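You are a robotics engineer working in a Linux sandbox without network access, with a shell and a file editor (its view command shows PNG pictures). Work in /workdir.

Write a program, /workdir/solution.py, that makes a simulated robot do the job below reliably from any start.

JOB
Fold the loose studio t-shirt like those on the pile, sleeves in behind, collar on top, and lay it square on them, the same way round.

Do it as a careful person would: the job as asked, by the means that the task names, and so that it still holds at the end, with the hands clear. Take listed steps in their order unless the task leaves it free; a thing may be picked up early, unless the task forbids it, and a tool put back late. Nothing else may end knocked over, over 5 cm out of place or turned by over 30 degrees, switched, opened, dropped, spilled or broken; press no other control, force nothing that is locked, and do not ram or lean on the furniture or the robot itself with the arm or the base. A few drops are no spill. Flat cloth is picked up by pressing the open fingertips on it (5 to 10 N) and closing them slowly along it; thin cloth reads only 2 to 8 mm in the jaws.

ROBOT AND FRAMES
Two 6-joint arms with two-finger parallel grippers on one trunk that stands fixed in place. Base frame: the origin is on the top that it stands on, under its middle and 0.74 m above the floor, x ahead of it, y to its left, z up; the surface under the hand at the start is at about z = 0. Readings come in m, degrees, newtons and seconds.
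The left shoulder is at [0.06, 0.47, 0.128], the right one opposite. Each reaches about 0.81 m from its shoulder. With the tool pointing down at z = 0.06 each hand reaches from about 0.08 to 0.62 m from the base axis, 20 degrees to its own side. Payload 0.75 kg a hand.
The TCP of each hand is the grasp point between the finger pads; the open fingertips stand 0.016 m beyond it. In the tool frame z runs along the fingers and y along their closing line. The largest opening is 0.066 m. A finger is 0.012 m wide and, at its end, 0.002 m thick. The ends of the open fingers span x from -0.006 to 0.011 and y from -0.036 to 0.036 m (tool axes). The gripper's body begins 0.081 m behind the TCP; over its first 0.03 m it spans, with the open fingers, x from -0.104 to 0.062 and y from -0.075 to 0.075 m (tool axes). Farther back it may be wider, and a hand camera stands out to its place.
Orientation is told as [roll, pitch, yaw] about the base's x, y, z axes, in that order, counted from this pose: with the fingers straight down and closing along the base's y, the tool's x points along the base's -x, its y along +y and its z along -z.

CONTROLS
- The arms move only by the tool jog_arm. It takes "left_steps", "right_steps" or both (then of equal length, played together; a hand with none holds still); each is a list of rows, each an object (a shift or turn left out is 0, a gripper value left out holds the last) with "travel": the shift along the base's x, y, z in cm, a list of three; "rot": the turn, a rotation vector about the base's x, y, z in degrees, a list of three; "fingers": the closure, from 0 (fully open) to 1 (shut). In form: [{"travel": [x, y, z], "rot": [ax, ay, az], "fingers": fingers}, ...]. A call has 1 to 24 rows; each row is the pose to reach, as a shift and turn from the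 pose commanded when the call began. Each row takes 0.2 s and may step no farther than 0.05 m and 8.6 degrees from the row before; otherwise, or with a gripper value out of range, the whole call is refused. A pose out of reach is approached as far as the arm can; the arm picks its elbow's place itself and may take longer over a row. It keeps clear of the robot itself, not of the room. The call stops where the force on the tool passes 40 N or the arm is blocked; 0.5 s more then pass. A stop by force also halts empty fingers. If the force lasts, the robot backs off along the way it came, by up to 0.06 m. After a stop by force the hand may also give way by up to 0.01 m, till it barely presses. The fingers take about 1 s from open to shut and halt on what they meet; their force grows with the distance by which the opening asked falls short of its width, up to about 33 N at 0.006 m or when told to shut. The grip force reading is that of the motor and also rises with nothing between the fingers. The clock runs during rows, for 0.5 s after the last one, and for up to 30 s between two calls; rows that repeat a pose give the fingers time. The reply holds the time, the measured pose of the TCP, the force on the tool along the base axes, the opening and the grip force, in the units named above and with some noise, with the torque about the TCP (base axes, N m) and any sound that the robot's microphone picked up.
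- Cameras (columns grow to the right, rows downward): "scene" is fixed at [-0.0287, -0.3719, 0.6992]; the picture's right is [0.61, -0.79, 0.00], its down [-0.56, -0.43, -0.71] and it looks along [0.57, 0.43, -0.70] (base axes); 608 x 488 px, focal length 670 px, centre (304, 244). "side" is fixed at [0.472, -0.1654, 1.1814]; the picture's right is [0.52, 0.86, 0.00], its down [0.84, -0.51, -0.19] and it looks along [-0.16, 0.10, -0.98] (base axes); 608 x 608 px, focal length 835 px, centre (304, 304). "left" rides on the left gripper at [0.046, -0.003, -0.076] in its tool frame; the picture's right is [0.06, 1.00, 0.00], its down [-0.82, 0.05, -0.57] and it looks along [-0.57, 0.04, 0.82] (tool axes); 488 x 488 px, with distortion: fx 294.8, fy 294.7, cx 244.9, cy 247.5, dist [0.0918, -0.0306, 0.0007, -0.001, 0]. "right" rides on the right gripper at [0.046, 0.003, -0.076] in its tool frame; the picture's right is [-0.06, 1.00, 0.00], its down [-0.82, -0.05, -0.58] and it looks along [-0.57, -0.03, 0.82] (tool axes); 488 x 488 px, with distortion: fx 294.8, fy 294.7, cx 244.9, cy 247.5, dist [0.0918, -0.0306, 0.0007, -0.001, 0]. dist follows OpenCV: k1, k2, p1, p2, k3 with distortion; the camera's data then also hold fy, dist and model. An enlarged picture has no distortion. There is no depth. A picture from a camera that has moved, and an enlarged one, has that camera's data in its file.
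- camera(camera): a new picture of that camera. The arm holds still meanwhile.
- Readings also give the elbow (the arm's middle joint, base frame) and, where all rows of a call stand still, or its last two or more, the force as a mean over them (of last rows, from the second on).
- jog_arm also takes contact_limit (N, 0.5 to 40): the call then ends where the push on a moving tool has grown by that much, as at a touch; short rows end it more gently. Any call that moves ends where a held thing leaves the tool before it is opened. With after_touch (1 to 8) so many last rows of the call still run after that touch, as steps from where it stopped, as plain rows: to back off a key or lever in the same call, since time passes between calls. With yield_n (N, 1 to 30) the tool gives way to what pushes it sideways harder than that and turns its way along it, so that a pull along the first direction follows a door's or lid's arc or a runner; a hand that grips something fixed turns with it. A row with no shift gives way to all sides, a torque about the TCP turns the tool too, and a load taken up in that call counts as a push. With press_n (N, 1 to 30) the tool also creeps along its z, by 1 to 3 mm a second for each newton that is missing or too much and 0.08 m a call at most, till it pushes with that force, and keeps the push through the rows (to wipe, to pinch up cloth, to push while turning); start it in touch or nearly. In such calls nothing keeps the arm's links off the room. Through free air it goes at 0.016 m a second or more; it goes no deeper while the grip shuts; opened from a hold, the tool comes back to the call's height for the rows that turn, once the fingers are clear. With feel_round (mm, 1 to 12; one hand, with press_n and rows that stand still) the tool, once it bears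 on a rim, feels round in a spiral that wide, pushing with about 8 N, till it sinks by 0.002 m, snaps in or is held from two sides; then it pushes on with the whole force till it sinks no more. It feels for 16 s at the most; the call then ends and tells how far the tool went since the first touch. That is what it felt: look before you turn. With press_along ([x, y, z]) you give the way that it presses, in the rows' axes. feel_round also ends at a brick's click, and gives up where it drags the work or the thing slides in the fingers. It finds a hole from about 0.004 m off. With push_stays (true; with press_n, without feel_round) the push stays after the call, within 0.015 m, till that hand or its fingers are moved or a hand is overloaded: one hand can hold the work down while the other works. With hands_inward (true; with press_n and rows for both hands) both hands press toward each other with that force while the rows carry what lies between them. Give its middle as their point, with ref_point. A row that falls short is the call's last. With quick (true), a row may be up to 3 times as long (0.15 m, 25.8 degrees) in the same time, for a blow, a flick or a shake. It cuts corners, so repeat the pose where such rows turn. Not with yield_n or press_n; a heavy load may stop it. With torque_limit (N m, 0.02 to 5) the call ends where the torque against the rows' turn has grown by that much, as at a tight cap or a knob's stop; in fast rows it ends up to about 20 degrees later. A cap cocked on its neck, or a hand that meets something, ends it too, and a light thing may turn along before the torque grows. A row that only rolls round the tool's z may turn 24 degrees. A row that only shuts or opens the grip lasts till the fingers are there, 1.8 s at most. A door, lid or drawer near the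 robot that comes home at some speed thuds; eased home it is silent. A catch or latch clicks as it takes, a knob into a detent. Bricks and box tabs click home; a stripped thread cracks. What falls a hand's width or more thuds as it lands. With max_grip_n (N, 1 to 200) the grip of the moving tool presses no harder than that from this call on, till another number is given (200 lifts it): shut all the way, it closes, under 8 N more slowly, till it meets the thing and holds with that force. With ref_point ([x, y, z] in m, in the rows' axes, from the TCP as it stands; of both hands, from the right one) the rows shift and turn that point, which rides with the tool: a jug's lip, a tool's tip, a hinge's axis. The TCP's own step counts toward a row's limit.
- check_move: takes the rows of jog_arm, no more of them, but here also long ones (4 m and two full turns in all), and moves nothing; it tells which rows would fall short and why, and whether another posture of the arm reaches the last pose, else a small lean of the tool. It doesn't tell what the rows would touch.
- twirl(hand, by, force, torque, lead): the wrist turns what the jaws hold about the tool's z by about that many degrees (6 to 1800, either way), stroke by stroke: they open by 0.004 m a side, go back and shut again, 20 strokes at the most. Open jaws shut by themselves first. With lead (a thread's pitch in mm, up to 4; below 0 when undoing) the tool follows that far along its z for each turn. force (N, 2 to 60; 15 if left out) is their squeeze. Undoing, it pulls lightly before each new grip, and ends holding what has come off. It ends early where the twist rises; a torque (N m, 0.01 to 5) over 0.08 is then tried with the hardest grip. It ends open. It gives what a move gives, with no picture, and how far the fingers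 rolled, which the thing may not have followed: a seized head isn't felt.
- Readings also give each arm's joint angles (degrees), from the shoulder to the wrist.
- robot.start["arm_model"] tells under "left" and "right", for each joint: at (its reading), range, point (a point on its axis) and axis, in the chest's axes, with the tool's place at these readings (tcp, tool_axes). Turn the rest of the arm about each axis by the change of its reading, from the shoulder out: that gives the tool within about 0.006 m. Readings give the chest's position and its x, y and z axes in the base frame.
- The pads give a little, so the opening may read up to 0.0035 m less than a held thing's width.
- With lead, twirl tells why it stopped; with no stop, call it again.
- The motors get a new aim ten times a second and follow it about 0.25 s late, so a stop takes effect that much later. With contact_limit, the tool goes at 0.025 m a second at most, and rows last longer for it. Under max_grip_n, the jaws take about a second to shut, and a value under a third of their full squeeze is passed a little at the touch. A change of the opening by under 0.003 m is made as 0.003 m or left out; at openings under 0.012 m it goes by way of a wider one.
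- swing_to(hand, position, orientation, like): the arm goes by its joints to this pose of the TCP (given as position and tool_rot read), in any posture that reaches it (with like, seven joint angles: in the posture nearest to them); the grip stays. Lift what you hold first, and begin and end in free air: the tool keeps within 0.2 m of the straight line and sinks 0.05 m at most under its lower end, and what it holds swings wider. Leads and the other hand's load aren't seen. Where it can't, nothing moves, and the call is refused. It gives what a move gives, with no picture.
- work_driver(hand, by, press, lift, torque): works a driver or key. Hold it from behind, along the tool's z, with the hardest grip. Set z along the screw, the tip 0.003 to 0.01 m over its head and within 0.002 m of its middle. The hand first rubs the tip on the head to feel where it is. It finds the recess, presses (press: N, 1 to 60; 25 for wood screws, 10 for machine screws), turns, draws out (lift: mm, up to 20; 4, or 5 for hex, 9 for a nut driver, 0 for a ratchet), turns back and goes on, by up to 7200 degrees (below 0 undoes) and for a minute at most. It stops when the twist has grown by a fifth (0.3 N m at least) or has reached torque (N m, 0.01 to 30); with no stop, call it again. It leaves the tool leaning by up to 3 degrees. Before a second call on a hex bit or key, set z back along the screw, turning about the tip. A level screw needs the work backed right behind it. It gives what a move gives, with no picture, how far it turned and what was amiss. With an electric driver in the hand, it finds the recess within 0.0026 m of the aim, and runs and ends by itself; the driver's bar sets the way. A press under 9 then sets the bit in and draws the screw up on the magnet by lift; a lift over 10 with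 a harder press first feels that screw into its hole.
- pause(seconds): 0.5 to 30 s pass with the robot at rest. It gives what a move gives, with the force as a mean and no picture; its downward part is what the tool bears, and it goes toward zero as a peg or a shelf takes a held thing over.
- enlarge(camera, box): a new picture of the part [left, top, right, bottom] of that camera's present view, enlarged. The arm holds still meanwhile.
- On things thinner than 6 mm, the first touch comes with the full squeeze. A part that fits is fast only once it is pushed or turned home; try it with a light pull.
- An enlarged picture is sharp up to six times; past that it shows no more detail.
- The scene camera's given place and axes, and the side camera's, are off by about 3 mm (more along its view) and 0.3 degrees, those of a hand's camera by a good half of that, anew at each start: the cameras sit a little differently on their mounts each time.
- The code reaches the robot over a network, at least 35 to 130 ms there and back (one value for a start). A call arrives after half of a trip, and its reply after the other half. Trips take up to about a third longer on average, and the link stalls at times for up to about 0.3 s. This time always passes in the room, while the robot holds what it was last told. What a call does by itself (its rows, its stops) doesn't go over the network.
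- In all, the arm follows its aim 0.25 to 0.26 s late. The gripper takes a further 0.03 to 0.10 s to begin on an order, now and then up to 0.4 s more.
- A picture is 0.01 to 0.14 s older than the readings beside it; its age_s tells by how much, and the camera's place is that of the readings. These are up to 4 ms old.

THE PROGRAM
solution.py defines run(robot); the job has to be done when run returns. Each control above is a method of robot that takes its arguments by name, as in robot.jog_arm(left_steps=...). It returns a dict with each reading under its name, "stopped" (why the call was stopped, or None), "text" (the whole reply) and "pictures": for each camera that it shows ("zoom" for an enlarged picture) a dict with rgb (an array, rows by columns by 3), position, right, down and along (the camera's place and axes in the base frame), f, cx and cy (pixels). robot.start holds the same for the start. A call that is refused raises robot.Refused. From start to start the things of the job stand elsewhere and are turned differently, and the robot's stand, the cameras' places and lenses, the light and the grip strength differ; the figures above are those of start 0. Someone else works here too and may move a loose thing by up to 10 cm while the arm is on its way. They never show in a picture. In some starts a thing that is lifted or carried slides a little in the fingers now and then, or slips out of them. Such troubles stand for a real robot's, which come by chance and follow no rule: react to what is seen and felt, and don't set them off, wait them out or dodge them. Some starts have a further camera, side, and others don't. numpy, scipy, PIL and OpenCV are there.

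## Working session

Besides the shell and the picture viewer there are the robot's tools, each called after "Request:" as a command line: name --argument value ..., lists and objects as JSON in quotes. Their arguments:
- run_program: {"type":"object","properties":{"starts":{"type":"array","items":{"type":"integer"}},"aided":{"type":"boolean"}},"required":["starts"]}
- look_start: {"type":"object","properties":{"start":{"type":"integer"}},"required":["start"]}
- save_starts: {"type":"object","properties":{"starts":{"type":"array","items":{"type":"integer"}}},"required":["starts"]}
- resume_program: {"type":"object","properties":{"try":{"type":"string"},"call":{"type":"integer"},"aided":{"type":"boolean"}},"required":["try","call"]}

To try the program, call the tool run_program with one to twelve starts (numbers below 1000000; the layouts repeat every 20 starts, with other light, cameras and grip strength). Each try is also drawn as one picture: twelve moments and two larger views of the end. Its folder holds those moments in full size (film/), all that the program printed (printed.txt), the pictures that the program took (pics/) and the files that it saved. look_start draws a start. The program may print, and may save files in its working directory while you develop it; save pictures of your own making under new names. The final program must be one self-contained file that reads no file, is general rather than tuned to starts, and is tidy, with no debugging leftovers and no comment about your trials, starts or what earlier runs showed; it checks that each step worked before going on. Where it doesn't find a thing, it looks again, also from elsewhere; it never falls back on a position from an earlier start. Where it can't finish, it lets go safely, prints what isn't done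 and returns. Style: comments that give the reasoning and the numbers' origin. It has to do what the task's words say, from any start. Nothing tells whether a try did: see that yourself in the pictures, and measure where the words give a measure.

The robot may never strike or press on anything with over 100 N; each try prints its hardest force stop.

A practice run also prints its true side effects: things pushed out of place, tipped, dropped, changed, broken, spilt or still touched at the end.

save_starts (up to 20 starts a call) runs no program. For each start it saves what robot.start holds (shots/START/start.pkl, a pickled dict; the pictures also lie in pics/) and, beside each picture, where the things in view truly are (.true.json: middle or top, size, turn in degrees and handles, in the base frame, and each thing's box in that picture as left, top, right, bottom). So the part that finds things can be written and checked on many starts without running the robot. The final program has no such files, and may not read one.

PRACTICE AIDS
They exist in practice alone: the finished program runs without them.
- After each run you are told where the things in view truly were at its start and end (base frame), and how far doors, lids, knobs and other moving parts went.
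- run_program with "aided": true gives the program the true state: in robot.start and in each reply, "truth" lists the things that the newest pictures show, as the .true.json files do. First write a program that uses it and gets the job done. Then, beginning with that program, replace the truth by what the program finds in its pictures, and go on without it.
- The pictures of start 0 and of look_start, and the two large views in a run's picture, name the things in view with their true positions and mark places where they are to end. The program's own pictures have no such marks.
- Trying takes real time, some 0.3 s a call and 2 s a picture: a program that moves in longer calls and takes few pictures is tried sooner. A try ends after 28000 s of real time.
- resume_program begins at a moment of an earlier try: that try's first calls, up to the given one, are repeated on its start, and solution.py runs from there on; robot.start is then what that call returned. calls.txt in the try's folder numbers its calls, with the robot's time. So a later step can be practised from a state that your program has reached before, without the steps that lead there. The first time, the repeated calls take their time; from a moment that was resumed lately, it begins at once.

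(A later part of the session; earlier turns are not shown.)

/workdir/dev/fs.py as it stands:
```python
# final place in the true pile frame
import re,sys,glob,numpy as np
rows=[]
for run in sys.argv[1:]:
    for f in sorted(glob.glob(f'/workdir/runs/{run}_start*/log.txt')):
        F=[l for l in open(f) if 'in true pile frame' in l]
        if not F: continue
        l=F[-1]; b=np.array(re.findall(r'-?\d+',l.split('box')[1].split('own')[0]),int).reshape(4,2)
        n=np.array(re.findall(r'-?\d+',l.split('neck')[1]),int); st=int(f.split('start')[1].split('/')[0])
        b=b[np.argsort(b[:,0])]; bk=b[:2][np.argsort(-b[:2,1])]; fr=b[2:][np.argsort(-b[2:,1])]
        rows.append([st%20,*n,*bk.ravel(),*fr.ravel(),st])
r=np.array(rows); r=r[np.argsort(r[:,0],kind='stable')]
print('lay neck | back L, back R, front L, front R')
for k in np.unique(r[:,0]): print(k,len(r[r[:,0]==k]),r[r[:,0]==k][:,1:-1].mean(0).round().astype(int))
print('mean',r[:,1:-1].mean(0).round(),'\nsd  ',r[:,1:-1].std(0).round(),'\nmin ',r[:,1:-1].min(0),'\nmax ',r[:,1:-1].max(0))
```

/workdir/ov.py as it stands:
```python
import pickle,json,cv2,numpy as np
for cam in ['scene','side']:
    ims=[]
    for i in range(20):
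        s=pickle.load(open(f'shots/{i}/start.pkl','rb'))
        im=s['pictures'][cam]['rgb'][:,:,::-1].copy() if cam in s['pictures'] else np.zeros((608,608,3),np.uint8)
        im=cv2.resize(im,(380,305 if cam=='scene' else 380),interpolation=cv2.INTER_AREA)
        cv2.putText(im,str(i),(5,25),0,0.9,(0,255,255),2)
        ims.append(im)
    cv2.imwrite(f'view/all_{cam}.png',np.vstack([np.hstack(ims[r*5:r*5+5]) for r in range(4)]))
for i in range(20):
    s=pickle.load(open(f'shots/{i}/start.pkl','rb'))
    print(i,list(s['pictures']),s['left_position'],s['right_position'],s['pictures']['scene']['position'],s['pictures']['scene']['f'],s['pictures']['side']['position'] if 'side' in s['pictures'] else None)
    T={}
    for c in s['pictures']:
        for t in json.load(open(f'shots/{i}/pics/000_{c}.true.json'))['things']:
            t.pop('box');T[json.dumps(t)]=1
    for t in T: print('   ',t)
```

Request:
run_program --starts '[1500,1502,1506,1526,1508,1509,1512,1513,1501,1503,1516,1517]' --aided true

```text
start 1500: the program ran to its end; ended at 146 s after 101 calls; force stops 0; side effects: none; picture: runs/037_start1500/film.png
truly, at the start (base frame, m): blue studio t-shirt middle [0.431, -0.164, 0.002], its own corners (two of the hem, then the upper outer ends) [[0.192, -0.079, 0.002], [0.279, -0.367, 0.002], [0.595, -0.355, 0.003], [0.462, 0.086, 0.003]], the middle of its top edge [0.604, -0.112, 0.002], 100% lying open; folded blue t-shirt middle [0.231, 0.238, 0.03], turned -111.0 degrees; folded blue t-shirt middle [0.231, 0.229, 0.01], turned -114.0 degrees
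truly, at the end (base frame, m): blue studio t-shirt middle [0.223, 0.245, 0.053], its own corners (two of the hem, then the upper outer ends) [[0.31, 0.251, 0.042], [0.28, 0.17, 0.05], [0.282, 0.245, 0.052], [0.238, 0.183, 0.056]], the middle of its top edge [0.319, 0.212, 0.044], 27% lying open; folded blue t-shirt middle [0.231, 0.238, 0.03], turned -111.0 degrees; folded blue t-shirt middle [0.231, 0.229, 0.01], turned -114.0 degrees
pinch 0.0025 0.0031
pinch 0.004 0.004
S 390 144
pinch 0.0087 0.0062
P 199 165
pinch 0.009
seen [-94  83  89 -90]
seen [-95  83  88 -89]

start 1502: the program ran to its end; ended at 115 s after 80 calls; force stops 0; side effects: none; picture: runs/037_start1502/film.png
truly, at the start (base frame, m): blue studio t-shirt middle [0.302, -0.11, 0.002], its own corners (two of the hem, then the upper outer ends) [[0.106, 0.053, 0.002], [0.088, -0.248, 0.002], [0.388, -0.346, 0.003], [0.417, 0.113, 0.003]], the middle of its top edge [0.482, -0.121, 0.002], 100% lying open; folded blue t-shirt middle [0.308, 0.332, 0.03], turned -111.0 degrees; folded blue t-shirt middle [0.307, 0.323, 0.01], turned -113.0 degrees
truly, at the end (base frame, m): blue studio t-shirt middle [0.299, 0.335, 0.053], its own corners (two of the hem, then the upper outer ends) [[0.408, 0.377, 0.043], [0.351, 0.27, 0.05], [0.355, 0.296, 0.048], [0.345, 0.299, 0.052]], the middle of its top edge [0.406, 0.32, 0.043], 30% lying open; folded blue t-shirt middle [0.308, 0.332, 0.03], turned -111.0 degrees; folded blue t-shirt middle [0.307, 0.323, 0.01], turned -113.0 degrees
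pinch 0.0031 0.0039
S 383 155
pinch 0.0074 0.0066
P 196 188
pinch 0.009
seen [-92 100 103 -93]
seen [-96 101  93 -93]

start 1506: the program ran to its end; ended at 123 s after 80 calls; force stops 0; side effects: none; picture: runs/037_start1506/film.png
truly, at the start (base frame, m): blue studio t-shirt middle [0.32, -0.099, 0.002], its own corners (two of the hem, then the upper outer ends) [[0.107, 0.04, 0.002], [0.124, -0.261, 0.003], [0.434, -0.323, 0.003], [0.407, 0.137, 0.003]], the middle of its top edge [0.5, -0.088, 0.002], 100% lying open; folded blue t-shirt middle [0.148, 0.265, 0.03], turned -81.0 degrees; folded blue t-shirt middle [0.155, 0.263, 0.01], turned -84.0 degrees
truly, at the end (base frame, m): blue studio t-shirt middle [0.142, 0.265, 0.052], its own corners (two of the hem, then the upper outer ends) [[0.218, 0.299, 0.057], [0.221, 0.225, 0.051], [0.205, 0.277, 0.047], [0.193, 0.238, 0.053]], the middle of its top edge [0.243, 0.295, 0.045], 30% lying open; folded blue t-shirt middle [0.148, 0.265, 0.03], turned -81.0 degrees; folded blue t-shirt middle [0.155, 0.263, 0.01], turned -84.0 degrees
pinch 0.0042 0.004
S 386 154
pinch 0.007 0.0082
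P 199 177
pinch 0.0074
seen [-100   82   85  -95]
seen [-98  82  98 -95]

start 1526: the program ran to its end; ended at 123 s after 80 calls; force stops 0; side effects: none; picture: runs/037_start1526/film.png
truly, at the start (base frame, m): blue studio t-shirt middle [0.32, -0.099, 0.002], its own corners (two of the hem, then the upper outer ends) [[0.107, 0.04, 0.002], [0.124, -0.261, 0.003], [0.434, -0.323, 0.003], [0.407, 0.137, 0.003]], the middle of its top edge [0.5, -0.088, 0.002], 100% lying open; folded blue t-shirt middle [0.148, 0.265, 0.03], turned -81.0 degrees; folded blue t-shirt middle [0.155, 0.263, 0.01], turned -84.0 degrees
truly, at the end (base frame, m): blue studio t-shirt middle [0.151, 0.276, 0.054], its own corners (two of the hem, then the upper outer ends) [[0.209, 0.304, 0.056], [0.235, 0.255, 0.046], [0.171, 0.312, 0.055], [0.218, 0.24, 0.057]], the middle of its top edge [0.254, 0.275, 0.034], 26% lying open; folded blue t-shirt middle [0.148, 0.265, 0.03], turned -81.0 degrees; folded blue t-shirt middle [0.155, 0.263, 0.01], turned -84.0 degrees; measuring jug middle [0.538, -0.72, 0.243], turned -90.0 degrees
pinch 0.0044 0.0042
S 384 147
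pinch 0.0062 0.0066
P 197 158
pinch 0.0101
seen [-98  71  78 -84]
seen [-98  70  86 -81]

start 1508: the program ran to its end; ended at 132 s after 80 calls; force stops 0; side effects: none; picture: runs/037_start1508/film.png
truly, at the start (base frame, m): blue studio t-shirt middle [0.369, -0.095, 0.002], its own corners (two of the hem, then the upper outer ends) [[0.148, 0.03, 0.002], [0.183, -0.269, 0.002], [0.496, -0.312, 0.003], [0.442, 0.145, 0.003]], the middle of its top edge [0.548, -0.074, 0.002], 100% lying open; folded blue t-shirt middle [0.274, 0.321, 0.03], turned -95.0 degrees; folded blue t-shirt middle [0.279, 0.314, 0.01], turned -97.0 degrees
truly, at the end (base frame, m): blue studio t-shirt middle [0.265, 0.324, 0.052], its own corners (two of the hem, then the upper outer ends) [[0.35, 0.337, 0.047], [0.34, 0.27, 0.047], [0.329, 0.306, 0.047], [0.316, 0.291, 0.053]], the middle of its top edge [0.366, 0.325, 0.043], 30% lying open; folded blue t-shirt middle [0.274, 0.321, 0.03], turned -95.0 degrees; folded blue t-shirt middle [0.279, 0.314, 0.01], turned -97.0 degrees
pinch 0.0045 0.0042
S 390 153
pinch 0.0066 0.0081
P 194 190
pinch 0.0084
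seen [ -99   78  106 -101]
seen [-100   78   98 -101]

start 1509: the program ran to its end; ended at 165 s after 101 calls; force stops 0; side effects: none; picture: runs/037_start1509/film.png
truly, at the start (base frame, m): blue studio t-shirt middle [0.426, -0.149, 0.002], its own corners (two of the hem, then the upper outer ends) [[0.196, -0.039, 0.002], [0.252, -0.335, 0.002], [0.568, -0.357, 0.003], [0.482, 0.096, 0.003]], the middle of its top edge [0.603, -0.116, 0.002], 100% lying open; folded blue t-shirt middle [0.37, 0.262, 0.03], turned -85.0 degrees; folded blue t-shirt middle [0.377, 0.257, 0.01], turned -87.0 degrees
truly, at the end (base frame, m): blue studio t-shirt middle [0.368, 0.259, 0.053], its own corners (two of the hem, then the upper outer ends) [[0.446, 0.313, 0.043], [0.449, 0.228, 0.049], [0.416, 0.288, 0.046], [0.423, 0.214, 0.061]], the middle of its top edge [0.472, 0.26, 0.041], 27% lying open; folded blue t-shirt middle [0.37, 0.262, 0.03], turned -85.0 degrees; folded blue t-shirt middle [0.377, 0.257, 0.01], turned -87.0 degrees
pinch 0.003 0.0054
pinch 0.0042 0.0042
S 386 149
pinch 0.0069 0.0075
P 197 172
pinch 0.0084
seen [-98  96  80 -90]
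seen [-98  98  81 -89]

start 1512: the program ran to its end; ended at 149 s after 99 calls; force stops 0; side effects: none; picture: runs/037_start1512/film.png
truly, at the start (base frame, m): blue studio t-shirt middle [0.37, -0.194, 0.002], its own corners (two of the hem, then the upper outer ends) [[0.149, -0.068, 0.002], [0.183, -0.368, 0.002], [0.496, -0.411, 0.003], [0.444, 0.046, 0.003]], the middle of its top edge [0.549, -0.174, 0.002], 100% lying open; folded blue t-shirt middle [0.264, 0.213, 0.03], turned -59.0 degrees; folded blue t-shirt middle [0.271, 0.21, 0.01], turned -62.0 degrees
truly, at the end (base frame, m): blue studio t-shirt middle [0.25, 0.213, 0.052], its own corners (two of the hem, then the upper outer ends) [[0.293, 0.308, 0.047], [0.347, 0.195, 0.05], [0.291, 0.241, 0.046], [0.316, 0.216, 0.05]], the middle of its top edge [0.344, 0.263, 0.042], 31% lying open; folded blue t-shirt middle [0.264, 0.213, 0.03], turned -59.0 degrees; folded blue t-shirt middle [0.271, 0.21, 0.01], turned -62.0 degrees
pinch 0.0032 0.0032
pinch 0.004 0.0043
S 384 160
pinch 0.0066 0.0076
P 192 183
pinch 0.0085
seen [-99  84  99 -96]
seen [-100   88  101  -96]

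start 1513: the program ran to its end; ended at 142 s after 101 calls; force stops 0; side effects: none; picture: runs/037_start1513/film.png
truly, at the start (base frame, m): blue studio t-shirt middle [0.398, -0.153, 0.002], its own corners (two of the hem, then the upper outer ends) [[0.187, -0.01, 0.002], [0.199, -0.311, 0.002], [0.507, -0.379, 0.003], [0.49, 0.081, 0.003]], the middle of its top edge [0.578, -0.146, 0.002], 100% lying open; folded blue t-shirt middle [0.223, 0.242, 0.03], turned -113.0 degrees; folded blue t-shirt middle [0.222, 0.233, 0.01], turned -116.0 degrees
truly, at the end (base frame, m): blue studio t-shirt middle [0.214, 0.245, 0.053], its own corners (two of the hem, then the upper outer ends) [[0.298, 0.251, 0.048], [0.262, 0.173, 0.047], [0.274, 0.253, 0.056], [0.245, 0.185, 0.059]], the middle of its top edge [0.307, 0.211, 0.045], 29% lying open; folded blue t-shirt middle [0.223, 0.242, 0.03], turned -113.0 degrees; folded blue t-shirt middle [0.222, 0.233, 0.01], turned -116.0 degrees
pinch 0.002 0.0036
pinch 0.0038 0.0036
S 383 148
pinch 0.0072 0.006
P 197 171
pinch 0.0082
seen [-88  95  90 -96]
seen [-89  91  85 -94]

start 1501: the program ran to its end; ended at 128 s after 92 calls; force stops 0; side effects: none; picture: runs/037_start1501/film.png
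truly, at the start (base frame, m): blue studio t-shirt middle [0.427, -0.1, 0.002], its own corners (two of the hem, then the upper outer ends) [[0.212, 0.036, 0.002], [0.233, -0.264, 0.003], [0.544, -0.322, 0.003], [0.512, 0.137, 0.003]], the middle of its top edge [0.607, -0.087, 0.002], 100% lying open; folded blue t-shirt middle [0.249, 0.219, 0.03], turned -107.0 degrees; folded blue t-shirt middle [0.249, 0.21, 0.01], turned -110.0 degrees
truly, at the end (base frame, m): blue studio t-shirt middle [0.241, 0.24, 0.054], its own corners (two of the hem, then the upper outer ends) [[0.337, 0.259, 0.048], [0.285, 0.137, 0.048], [0.279, 0.218, 0.045], [0.285, 0.202, 0.054]], the middle of its top edge [0.351, 0.227, 0.043], 30% lying open; folded blue t-shirt middle [0.247, 0.22, 0.03], turned -107.0 degrees; folded blue t-shirt middle [0.248, 0.212, 0.01], turned -109.0 degrees
pinch 0.0032 0.0032
S 379 160
pinch 0.0059 0.0059
P 191 191
NOTE 87.2 stopped in row 3 (left hand): the held thing left the tool; the commanded pose i []
pinch 0.0084
seen [ -96   94   96 -115]
pinch 0.0098
seen [ -95   98  105 -101]

start 1503: the program ran to its end; ended at 119 s after 78 calls; force stops 0; side effects: none; picture: runs/037_start1503/film.png
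truly, at the start (base frame, m): blue studio t-shirt middle [0.431, -0.099, 0.002], its own corners (two of the hem, then the upper outer ends) [[0.215, 0.037, 0.002], [0.237, -0.264, 0.002], [0.548, -0.321, 0.003], [0.515, 0.138, 0.003]], the middle of its top edge [0.61, -0.085, 0.002], 100% lying open; folded blue t-shirt middle [0.255, 0.233, 0.03], turned -102.0 degrees; folded blue t-shirt middle [0.257, 0.225, 0.01], turned -104.0 degrees
truly, at the end (base frame, m): blue studio t-shirt middle [0.244, 0.231, 0.053], its own corners (two of the hem, then the upper outer ends) [[0.34, 0.297, 0.047], [0.324, 0.206, 0.051], [0.304, 0.238, 0.046], [0.259, 0.165, 0.054]], the middle of its top edge [0.339, 0.212, 0.044], 27% lying open; folded blue t-shirt middle [0.255, 0.233, 0.03], turned -102.0 degrees; folded blue t-shirt middle [0.257, 0.225, 0.01], turned -104.0 degrees
pinch 0.0048 0.0041
S 385 150
pinch 0.0063 0.0066
P 189 187
pinch 0.01
seen [ -97   77   81 -102]
seen [ -97   77   85 -103]

start 1516: the program ran to its end; ended at 116 s after 80 calls; force stops 0; side effects: none; picture: runs/037_start1516/film.png
truly, at the start (base frame, m): blue studio t-shirt middle [0.35, -0.132, 0.002], its own corners (two of the hem, then the upper outer ends) [[0.133, 0.002, 0.002], [0.158, -0.298, 0.002], [0.469, -0.353, 0.003], [0.432, 0.106, 0.003]], the middle of its top edge [0.529, -0.117, 0.002], 100% lying open; folded blue t-shirt middle [0.325, 0.286, 0.03], turned -68.0 degrees; folded blue t-shirt middle [0.332, 0.287, 0.01], turned -70.0 degrees
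truly, at the end (base frame, m): blue studio t-shirt middle [0.319, 0.289, 0.053], its own corners (two of the hem, then the upper outer ends) [[0.358, 0.396, 0.04], [0.415, 0.276, 0.048], [0.364, 0.308, 0.046], [0.374, 0.252, 0.062]], the middle of its top edge [0.412, 0.335, 0.042], 29% lying open; folded blue t-shirt middle [0.325, 0.286, 0.03], turned -68.0 degrees; folded blue t-shirt middle [0.332, 0.287, 0.01], turned -70.0 degrees
pinch 0.0038 0.0046
S 383 155
pinch 0.0066 0.0066
P 194 182
pinch 0.0095
seen [-86 100  99 -91]
seen [-87  98  97 -91]

start 1517: the program ran to its end; ended at 118 s after 80 calls; force stops 0; side effects: none; picture: runs/037_start1517/film.png
truly, at the start (base frame, m): blue studio t-shirt middle [0.423, -0.089, 0.002], its own corners (two of the hem, then the upper outer ends) [[0.201, 0.035, 0.002], [0.237, -0.263, 0.002], [0.551, -0.306, 0.003], [0.495, 0.151, 0.003]], the middle of its top edge [0.602, -0.068, 0.002], 100% lying open; folded blue t-shirt middle [0.307, 0.305, 0.03], turned -94.0 degrees; folded blue t-shirt middle [0.312, 0.298, 0.01], turned -96.0 degrees
truly, at the end (base frame, m): blue studio t-shirt middle [0.299, 0.307, 0.053], its own corners (two of the hem, then the upper outer ends) [[0.373, 0.35, 0.047], [0.378, 0.266, 0.048], [0.341, 0.344, 0.059], [0.37, 0.28, 0.05]], the middle of its top edge [0.399, 0.29, 0.042], 28% lying open; folded blue t-shirt middle [0.307, 0.305, 0.03], turned -94.0 degrees; folded blue t-shirt middle [0.312, 0.298, 0.01], turned -96.0 degrees
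pinch 0.0034 0.0034
S 384 150
pinch 0.0057 0.0068
P 196 172
pinch 0.0103
seen [-89  95  90 -89]
seen [-89  94  91 -89]
```

```bash
cd /workdir/dev; python3 hr.py 037; python3 hm.py 037 | grep -v '<- mean'; python3 fs.py 037 | tail -4; OMP_NUM_THREADS=1 python3 ov.py 037 1500,1502,1506,1526,1508,1509,1512,1513,1501,1503,1516,1517 0.15 right:packet0:0.34,-0.05,0.02 left:-1:P
```

```text
run  start | pinch to neck L R | to hem L R | w L R | top err zL zR | slack L R | Lpk top Rtip
037 1500 t= |  185  185 |  194  189 |  8.7  6.2 |    0    1 |   19   27 |  199  37   17 | yaw -10
037 1501 t= |  190  188 |  179  184 |  5.9  5.9 |    3    3 |   20   33 |  191  40  -34 | yaw -13
037 1502 t= |  189  190 |  187  182 |  7.4  6.6 |    3    1 |   17   37 |  196  44  -35 | yaw -11
037 1503 t= |  182  183 |  193  189 |  6.3  6.6 |    1    2 |   13   23 |  189  40   12 | yaw -14
037 1506 t= |  188  190 |  189  183 |  7.0  8.2 |    1    0 |   24   34 |  199  38   -1 | yaw   7
037 1508 t= |  186  189 |  195  178 |  6.6  8.1 |    0    0 |   14   20 |  194  40  -20 | yaw  -3
037 1509 t= |  191  190 |  184  187 |  6.9  7.5 |    4    1 |   23   29 |  197  39   26 | yaw   3
037 1512 t= |  191  191 |  184  182 |  6.6  7.6 |    0    1 |   20   26 |  192  42    4 | yaw  16
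037 1513 t= |  184  183 |  186  193 |  7.2  6.0 |    7    2 |   23   31 |  197  37   26 | yaw -10
037 1516 t= |  188  186 |  189  191 |  6.6  6.6 |    4    2 |   21   23 |  194  44   -1 | yaw  23
037 1517 t= |  181  183 |  185  192 |  5.7  6.8 |    1    2 |   29   24 |  196  40   54 | yaw  -2
037 1526 t= |  190  193 |  187  185 |  6.2  6.6 |    4    3 |   43   26 |  197  34   48 | yaw   8
          L   W  hemL hemR | strip Rtip  Ltip | packet Rtip  Ltip | top final
1500    199  165   19   27   88   70   79  -46   51   17   66  -53   37   72
1501    191  191   20   33  106   64   78  -58   64  -34   52  -51   40   77
1502    196  188   17   37   88   52   75  -58   43  -35   53  -45   44   72
1503    189  187   13   23   79   64   76  -58   44   12   54  -69   40   77
1508    194  190   14   20   78   46   81  -59   36  -20   44  -46   40   77
1509    197  172   23   29   92   65   79  -61   58   26   49  -46   39   75
1506    199  177   24   34   96   54   74  -60   47   -1   55  -54   38   74
1517    196  172   29   24   89   72   65  -63   61   54   29  -15   40   76
1526    197  158   43   26  102   73   73  -61   75   48   41  -35   34   78
1512    192  183   20   26   94   49   81  -59   58    4   44  -35   42   74
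1513    197  171   23   31   97   67   70  -51   49   26   43  -46   37   73
1516    194  182   21   23   94   52   78  -47   58   -1   71  -54   44   77
mean [ 95.   7. -88.  83. -97. -70.  87.  85.  72. -93.] 
sd   [ 5. 14.  7.  7.  5.  7.  8.  8. 17. 12.] 
min  [  87  -11 -100   74 -106  -82   72   72   39 -108] 
max  [106  37 -71  96 -88 -57  98  95 105 -71]
```

View /workdir/view/m.png

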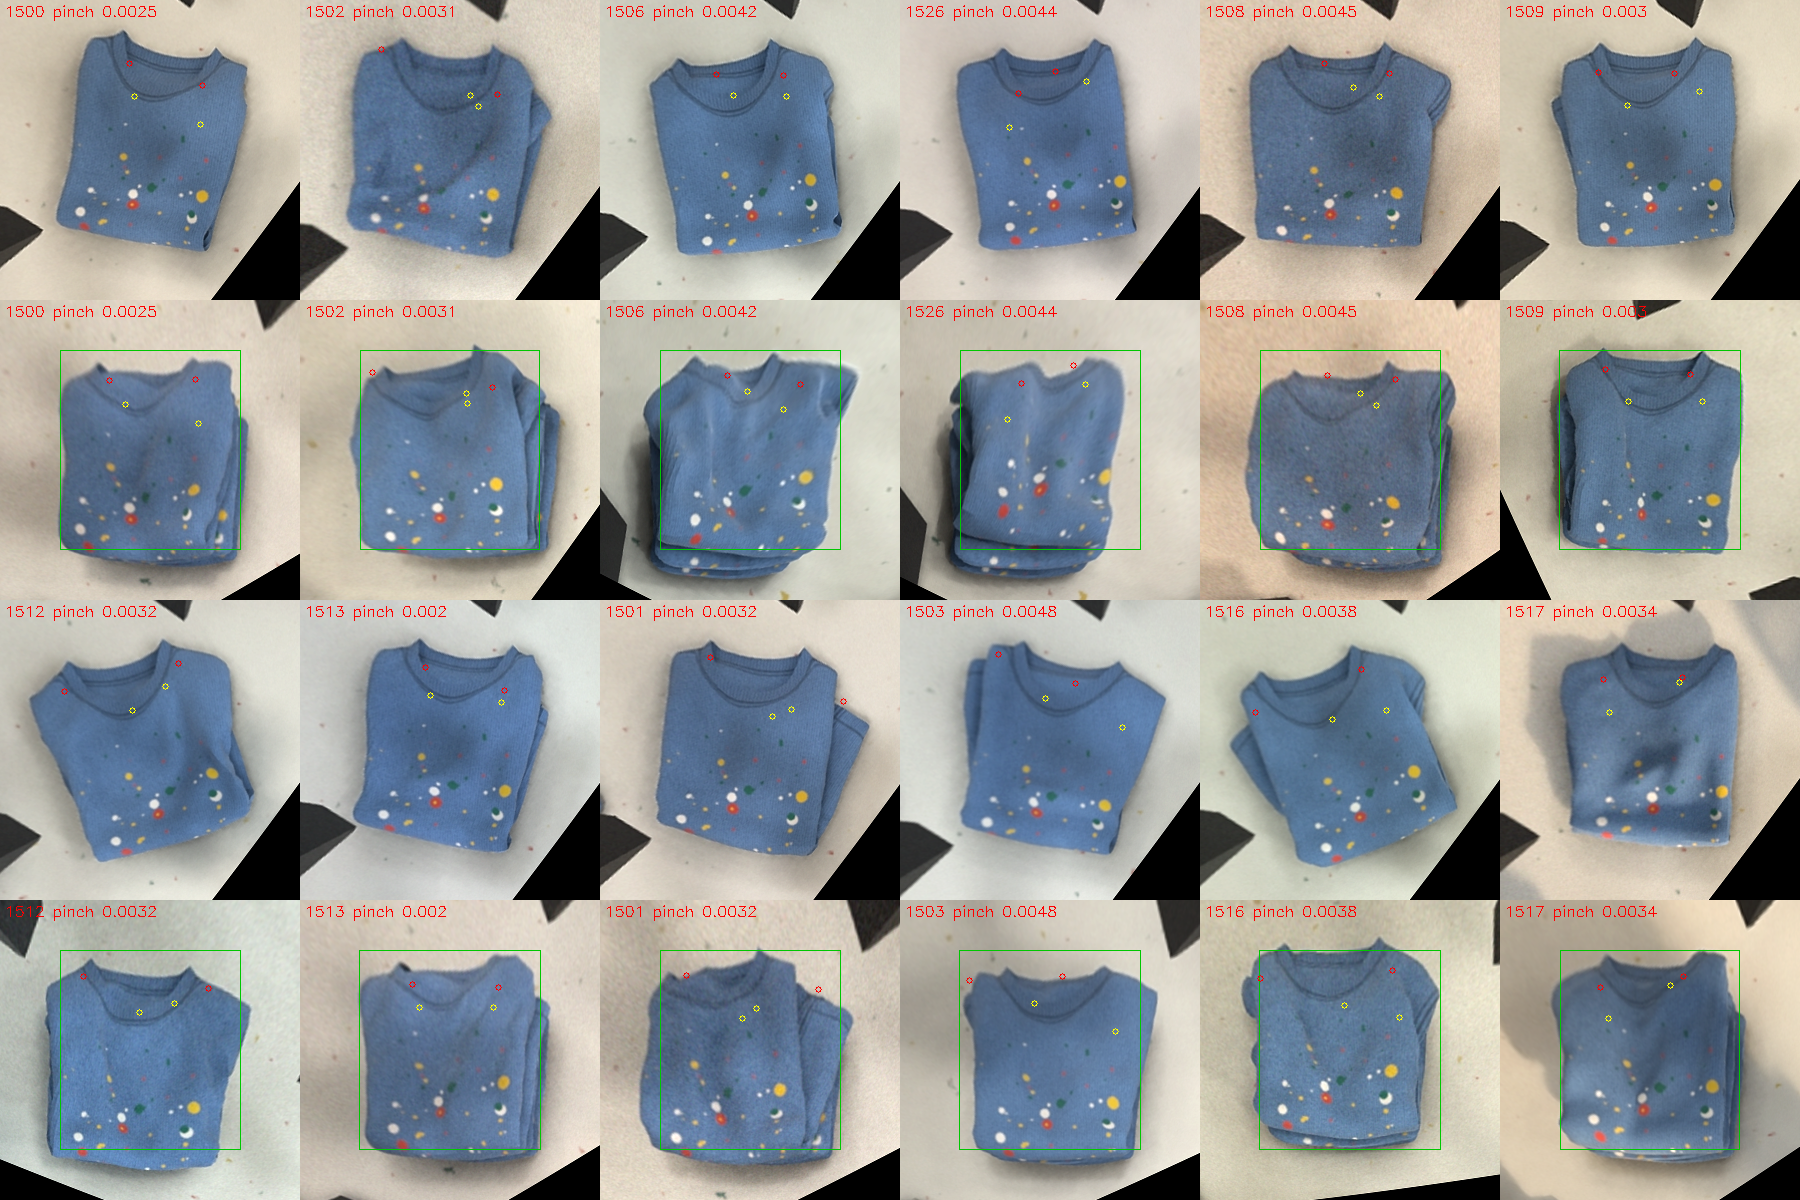

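```bash
cd /workdir/dev; N=400 OMP_NUM_THREADS=1 PER=4 python3 ov.py 037 1501,1503,1516,1502 0.23 right:strip0:0.335,-0.07,0.01 side:take1:0.335,-0.07,0.01; python3 rg.py 037 | cut -c1-170; sed -n '/^pile/,/^P /p' ../runs/037_start1501/log.txt | sed -E 's/ q=\[[^]]*\]//g' | cut -c1-175 | head -42
```

```text
run    st   lay drawn     x     y    hd  neck rtip0 slant  lean    lz    ly    tx    ty    tz     w   e1y   e1z   e2y   e2z   e3y   e3z   tip     W neckS  hemR  hemL
037  1500     0     1   405   -99    16     5  -225    10    32     2    -4     3     1    12     4     0     1     1     4    -3    -2    70   144     7    -4    13
037  1501     1     0   419   -95     4    -6  -236    25    32    -1    -1     4     2     5     3     0     6     1     4    -3    -2    64   160     4   -22    46
037  1502     2     0   294  -109    -3    -1  -231     0     8     2    -2     1     2     0     3    -1   -16     1     4    -1     2    52   155     3   -11    17
037  1503     3     0   425   -97     4    -3  -233    30    32     0    -1     2     3     4     4     1     6    -2     4     0    -3    64   150    10    -7    26
037  1506     6     0   313   -97     3    -1  -232     0    16     2    -2     1     4    -1     4     1     4     1     4    -3     4    54   154     2   -13    14
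037  1526     6     0   311   -98     3    -1  -232     0    16     3    -4     2     1    -3     4     5     1    -3     2    -2     3    73   147    -6    -8    10
037  1508     8     0   362   -97     7     0  -230     0    28     1    -2     1    -1     7     4    -3   -20     1     5    -2     1    46   153    12    -3    12
037  1509     9     1   404  -103    10    -2  -232    10    32     6    -2     3     2     7     4     0   -12    -2     1     0    -1    65   149     1   -18    14
037  1512    12     1   347  -132     6    -1  -232     0    16    -1    -2     2     0     0     4     0   -11     1     1    -2     0    49   160     3   -30    22
037  1513    13     1   383  -108     0     2  -228     0    32     5    -1     4     2     9     3     2   -10    -2     2     0     0    67   148   -10    -9    20
037  1516    16     0   346  -128     4    -4  -234     0    16     9    -2     3     0     0     4     0   -18     0     1     0     1    52   155     1   -28    27
037  1517    17     0   418   -88     7    -3  -233    30    32     3    -3     6     4     7     3     0     1     0     6    -1    -3    72   150    -5    -8    31
pile (241 223) -17.0 L 187 W 173 err [-9  1] -0.0
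grip [230 -34   2] 0 0
grip [230 -34   2] 0 0
grip [572 -14   2] 25 32
t=13.8 left [230 -34 182] err=[ 3 -1  1] w=0.0661 right [570 -54 182] err=[0 2 2] w=0.0661
t=14.9 left [230 -34  77] err=[ 1 -1  2] w=0.042 right [567 -15  77] err=[1 3 0] w=0.042
agree 0.98 [('scene', 0.96), ('side', 0.99)]
t=16.1 left [230 -34  42] err=[1 0 0] w=0.042 right [567 -15  42] err=[0 2 2] w=0.042
t=17.1 left [230 -34  14] err=[ 0  0 -1] w=0.042 right [567 -15  14] err=[ 1  0 -1] w=0.042
pinch 0.0032 0.0032
   tips [ 1 -1 -1] [4 2 5]
t=25.1 left [231 -35  42] err=[ 0  1 -3] w=0.0032 right [571 -12  42] err=[ -5  -4 -22] w=0.0032
t=28.2 left [150  20 348] err=[  3  -5 -13] w=0.0032 right [491  20 351] err=[0 0 6] w=0.0032
t=32.6 left [ 150 -222  123] err=[ 0  7 14] w=0.0032 right [ 491 -208  140] err=[-1  1  4] w=0.0032
t=35.4 left [150 -33  24] err=[-1 -2 -3] w=0.0032 right [491 -40  42] err=[ 0 -3 -2] w=0.0032
t=36.4 left [150  -2  14] err=[0 0 2] w=0.0032 right [491 -15  17] err=[0 2 0] w=0.0032
t=39.2 left [150  13  45] err=[-4 -2  2] w=0.0301 right [491   5  48] err=[0 2 3] w=0.0304
t=40.5 left [150  25 110] err=[-4  1  2] w=0.0301 right [491  10 113] err=[3 1 9] w=0.0304
t=43.1 left [254  85 334] err=[-3  2 -1] w=0.0661 right [ 300 -330  220] err=[-2 -1 -7] w=0.0661
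t=45.2 left [320 240 220] err=[-1 -3  2] w=0.0661 right [ 250 -197  349] err=[ 1 -3 -3] w=0.0661
agree 0.98 [('right', 0.98)]
S 379 160
    (328 -67) -1.4 L 379 W 160 top 28 box [-184   79][-189  -80][191 -63][181  76] own [-184   46][-187  -22][80 64][108 -58] neck [186   4]
t=48.2 left [329 123 160] err=[ 2  1 -2] w=0.0661 right [ 320 -257  160] err=[-3  3 -2] w=0.0661
t=49.6 left [326 -12  81] err=[ 1  1 -2] w=0.0598 right [ 323 -132   81] err=[ 1 -1  1] w=0.0598
agree 0.95 [('scene', 0.94), ('side', 0.96)]
t=50.7 left [326 -12  46] err=[ 1 -1  2] w=0.0598 right [ 323 -132   46] err=[1 2 2] w=0.0598
t=51.7 left [326 -12  18] err=[-1 -1 -1] w=0.0598 right [ 323 -132   18] err=[-1  0  0] w=0.0598
pinch 0.0059 0.0059
   tips [ 0 -3  1] [1 2 3]
t=60.1 left [325 -15  46] err=[ 1  0 -5] w=0.0059 right [ 324 -130   46] err=[-3 -2 -6] w=0.0059
t=63.1 left [542 -25 215] err=[-2  0  3] w=0.0059 right [ 521 -144  215] err=[0 3 3] w=0.0059
t=66.0 left [286  20  42] err=[-1  3 -2] w=0.0056 right [265 -99  42] err=[ 4 -3 -1] w=0.0059
t=68.1 left [237  28  47] err=[ 1  4 -2] w=0.0297 right [216 -90  47] err=[ 5 -3  2] w=0.0297
t=69.1 left [240  42  87] err=[ 1  4 -2] w=0.0297 right [ 214 -104   87] err=[ 2 -4  0] w=0.0297
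t=70.5 left [254 124 152] err=[ 2  3 -1] w=0.0297 right [ 199 -186  152] err=[ 2 -4  1] w=0.0297
t=72.5 left [282  51 277] err=[-1  1  1] w=0.0658 right [ 300 -330  220] err=[-2  0 -5] w=0.0658
t=74.6 left [320 240 220] err=[-5 -1  2] w=0.0658 right [ 286 -125  286] err=[ 1 -5  4] w=0.0658
agree 0.96 [('right', 0.96)]
P 191 191
pile (241 222) -17.2 L 187 W 173 err [-8  1] -0.2
t=80.3 left [325  10 186] err=[ 3 -3  1] w=0.0658
```

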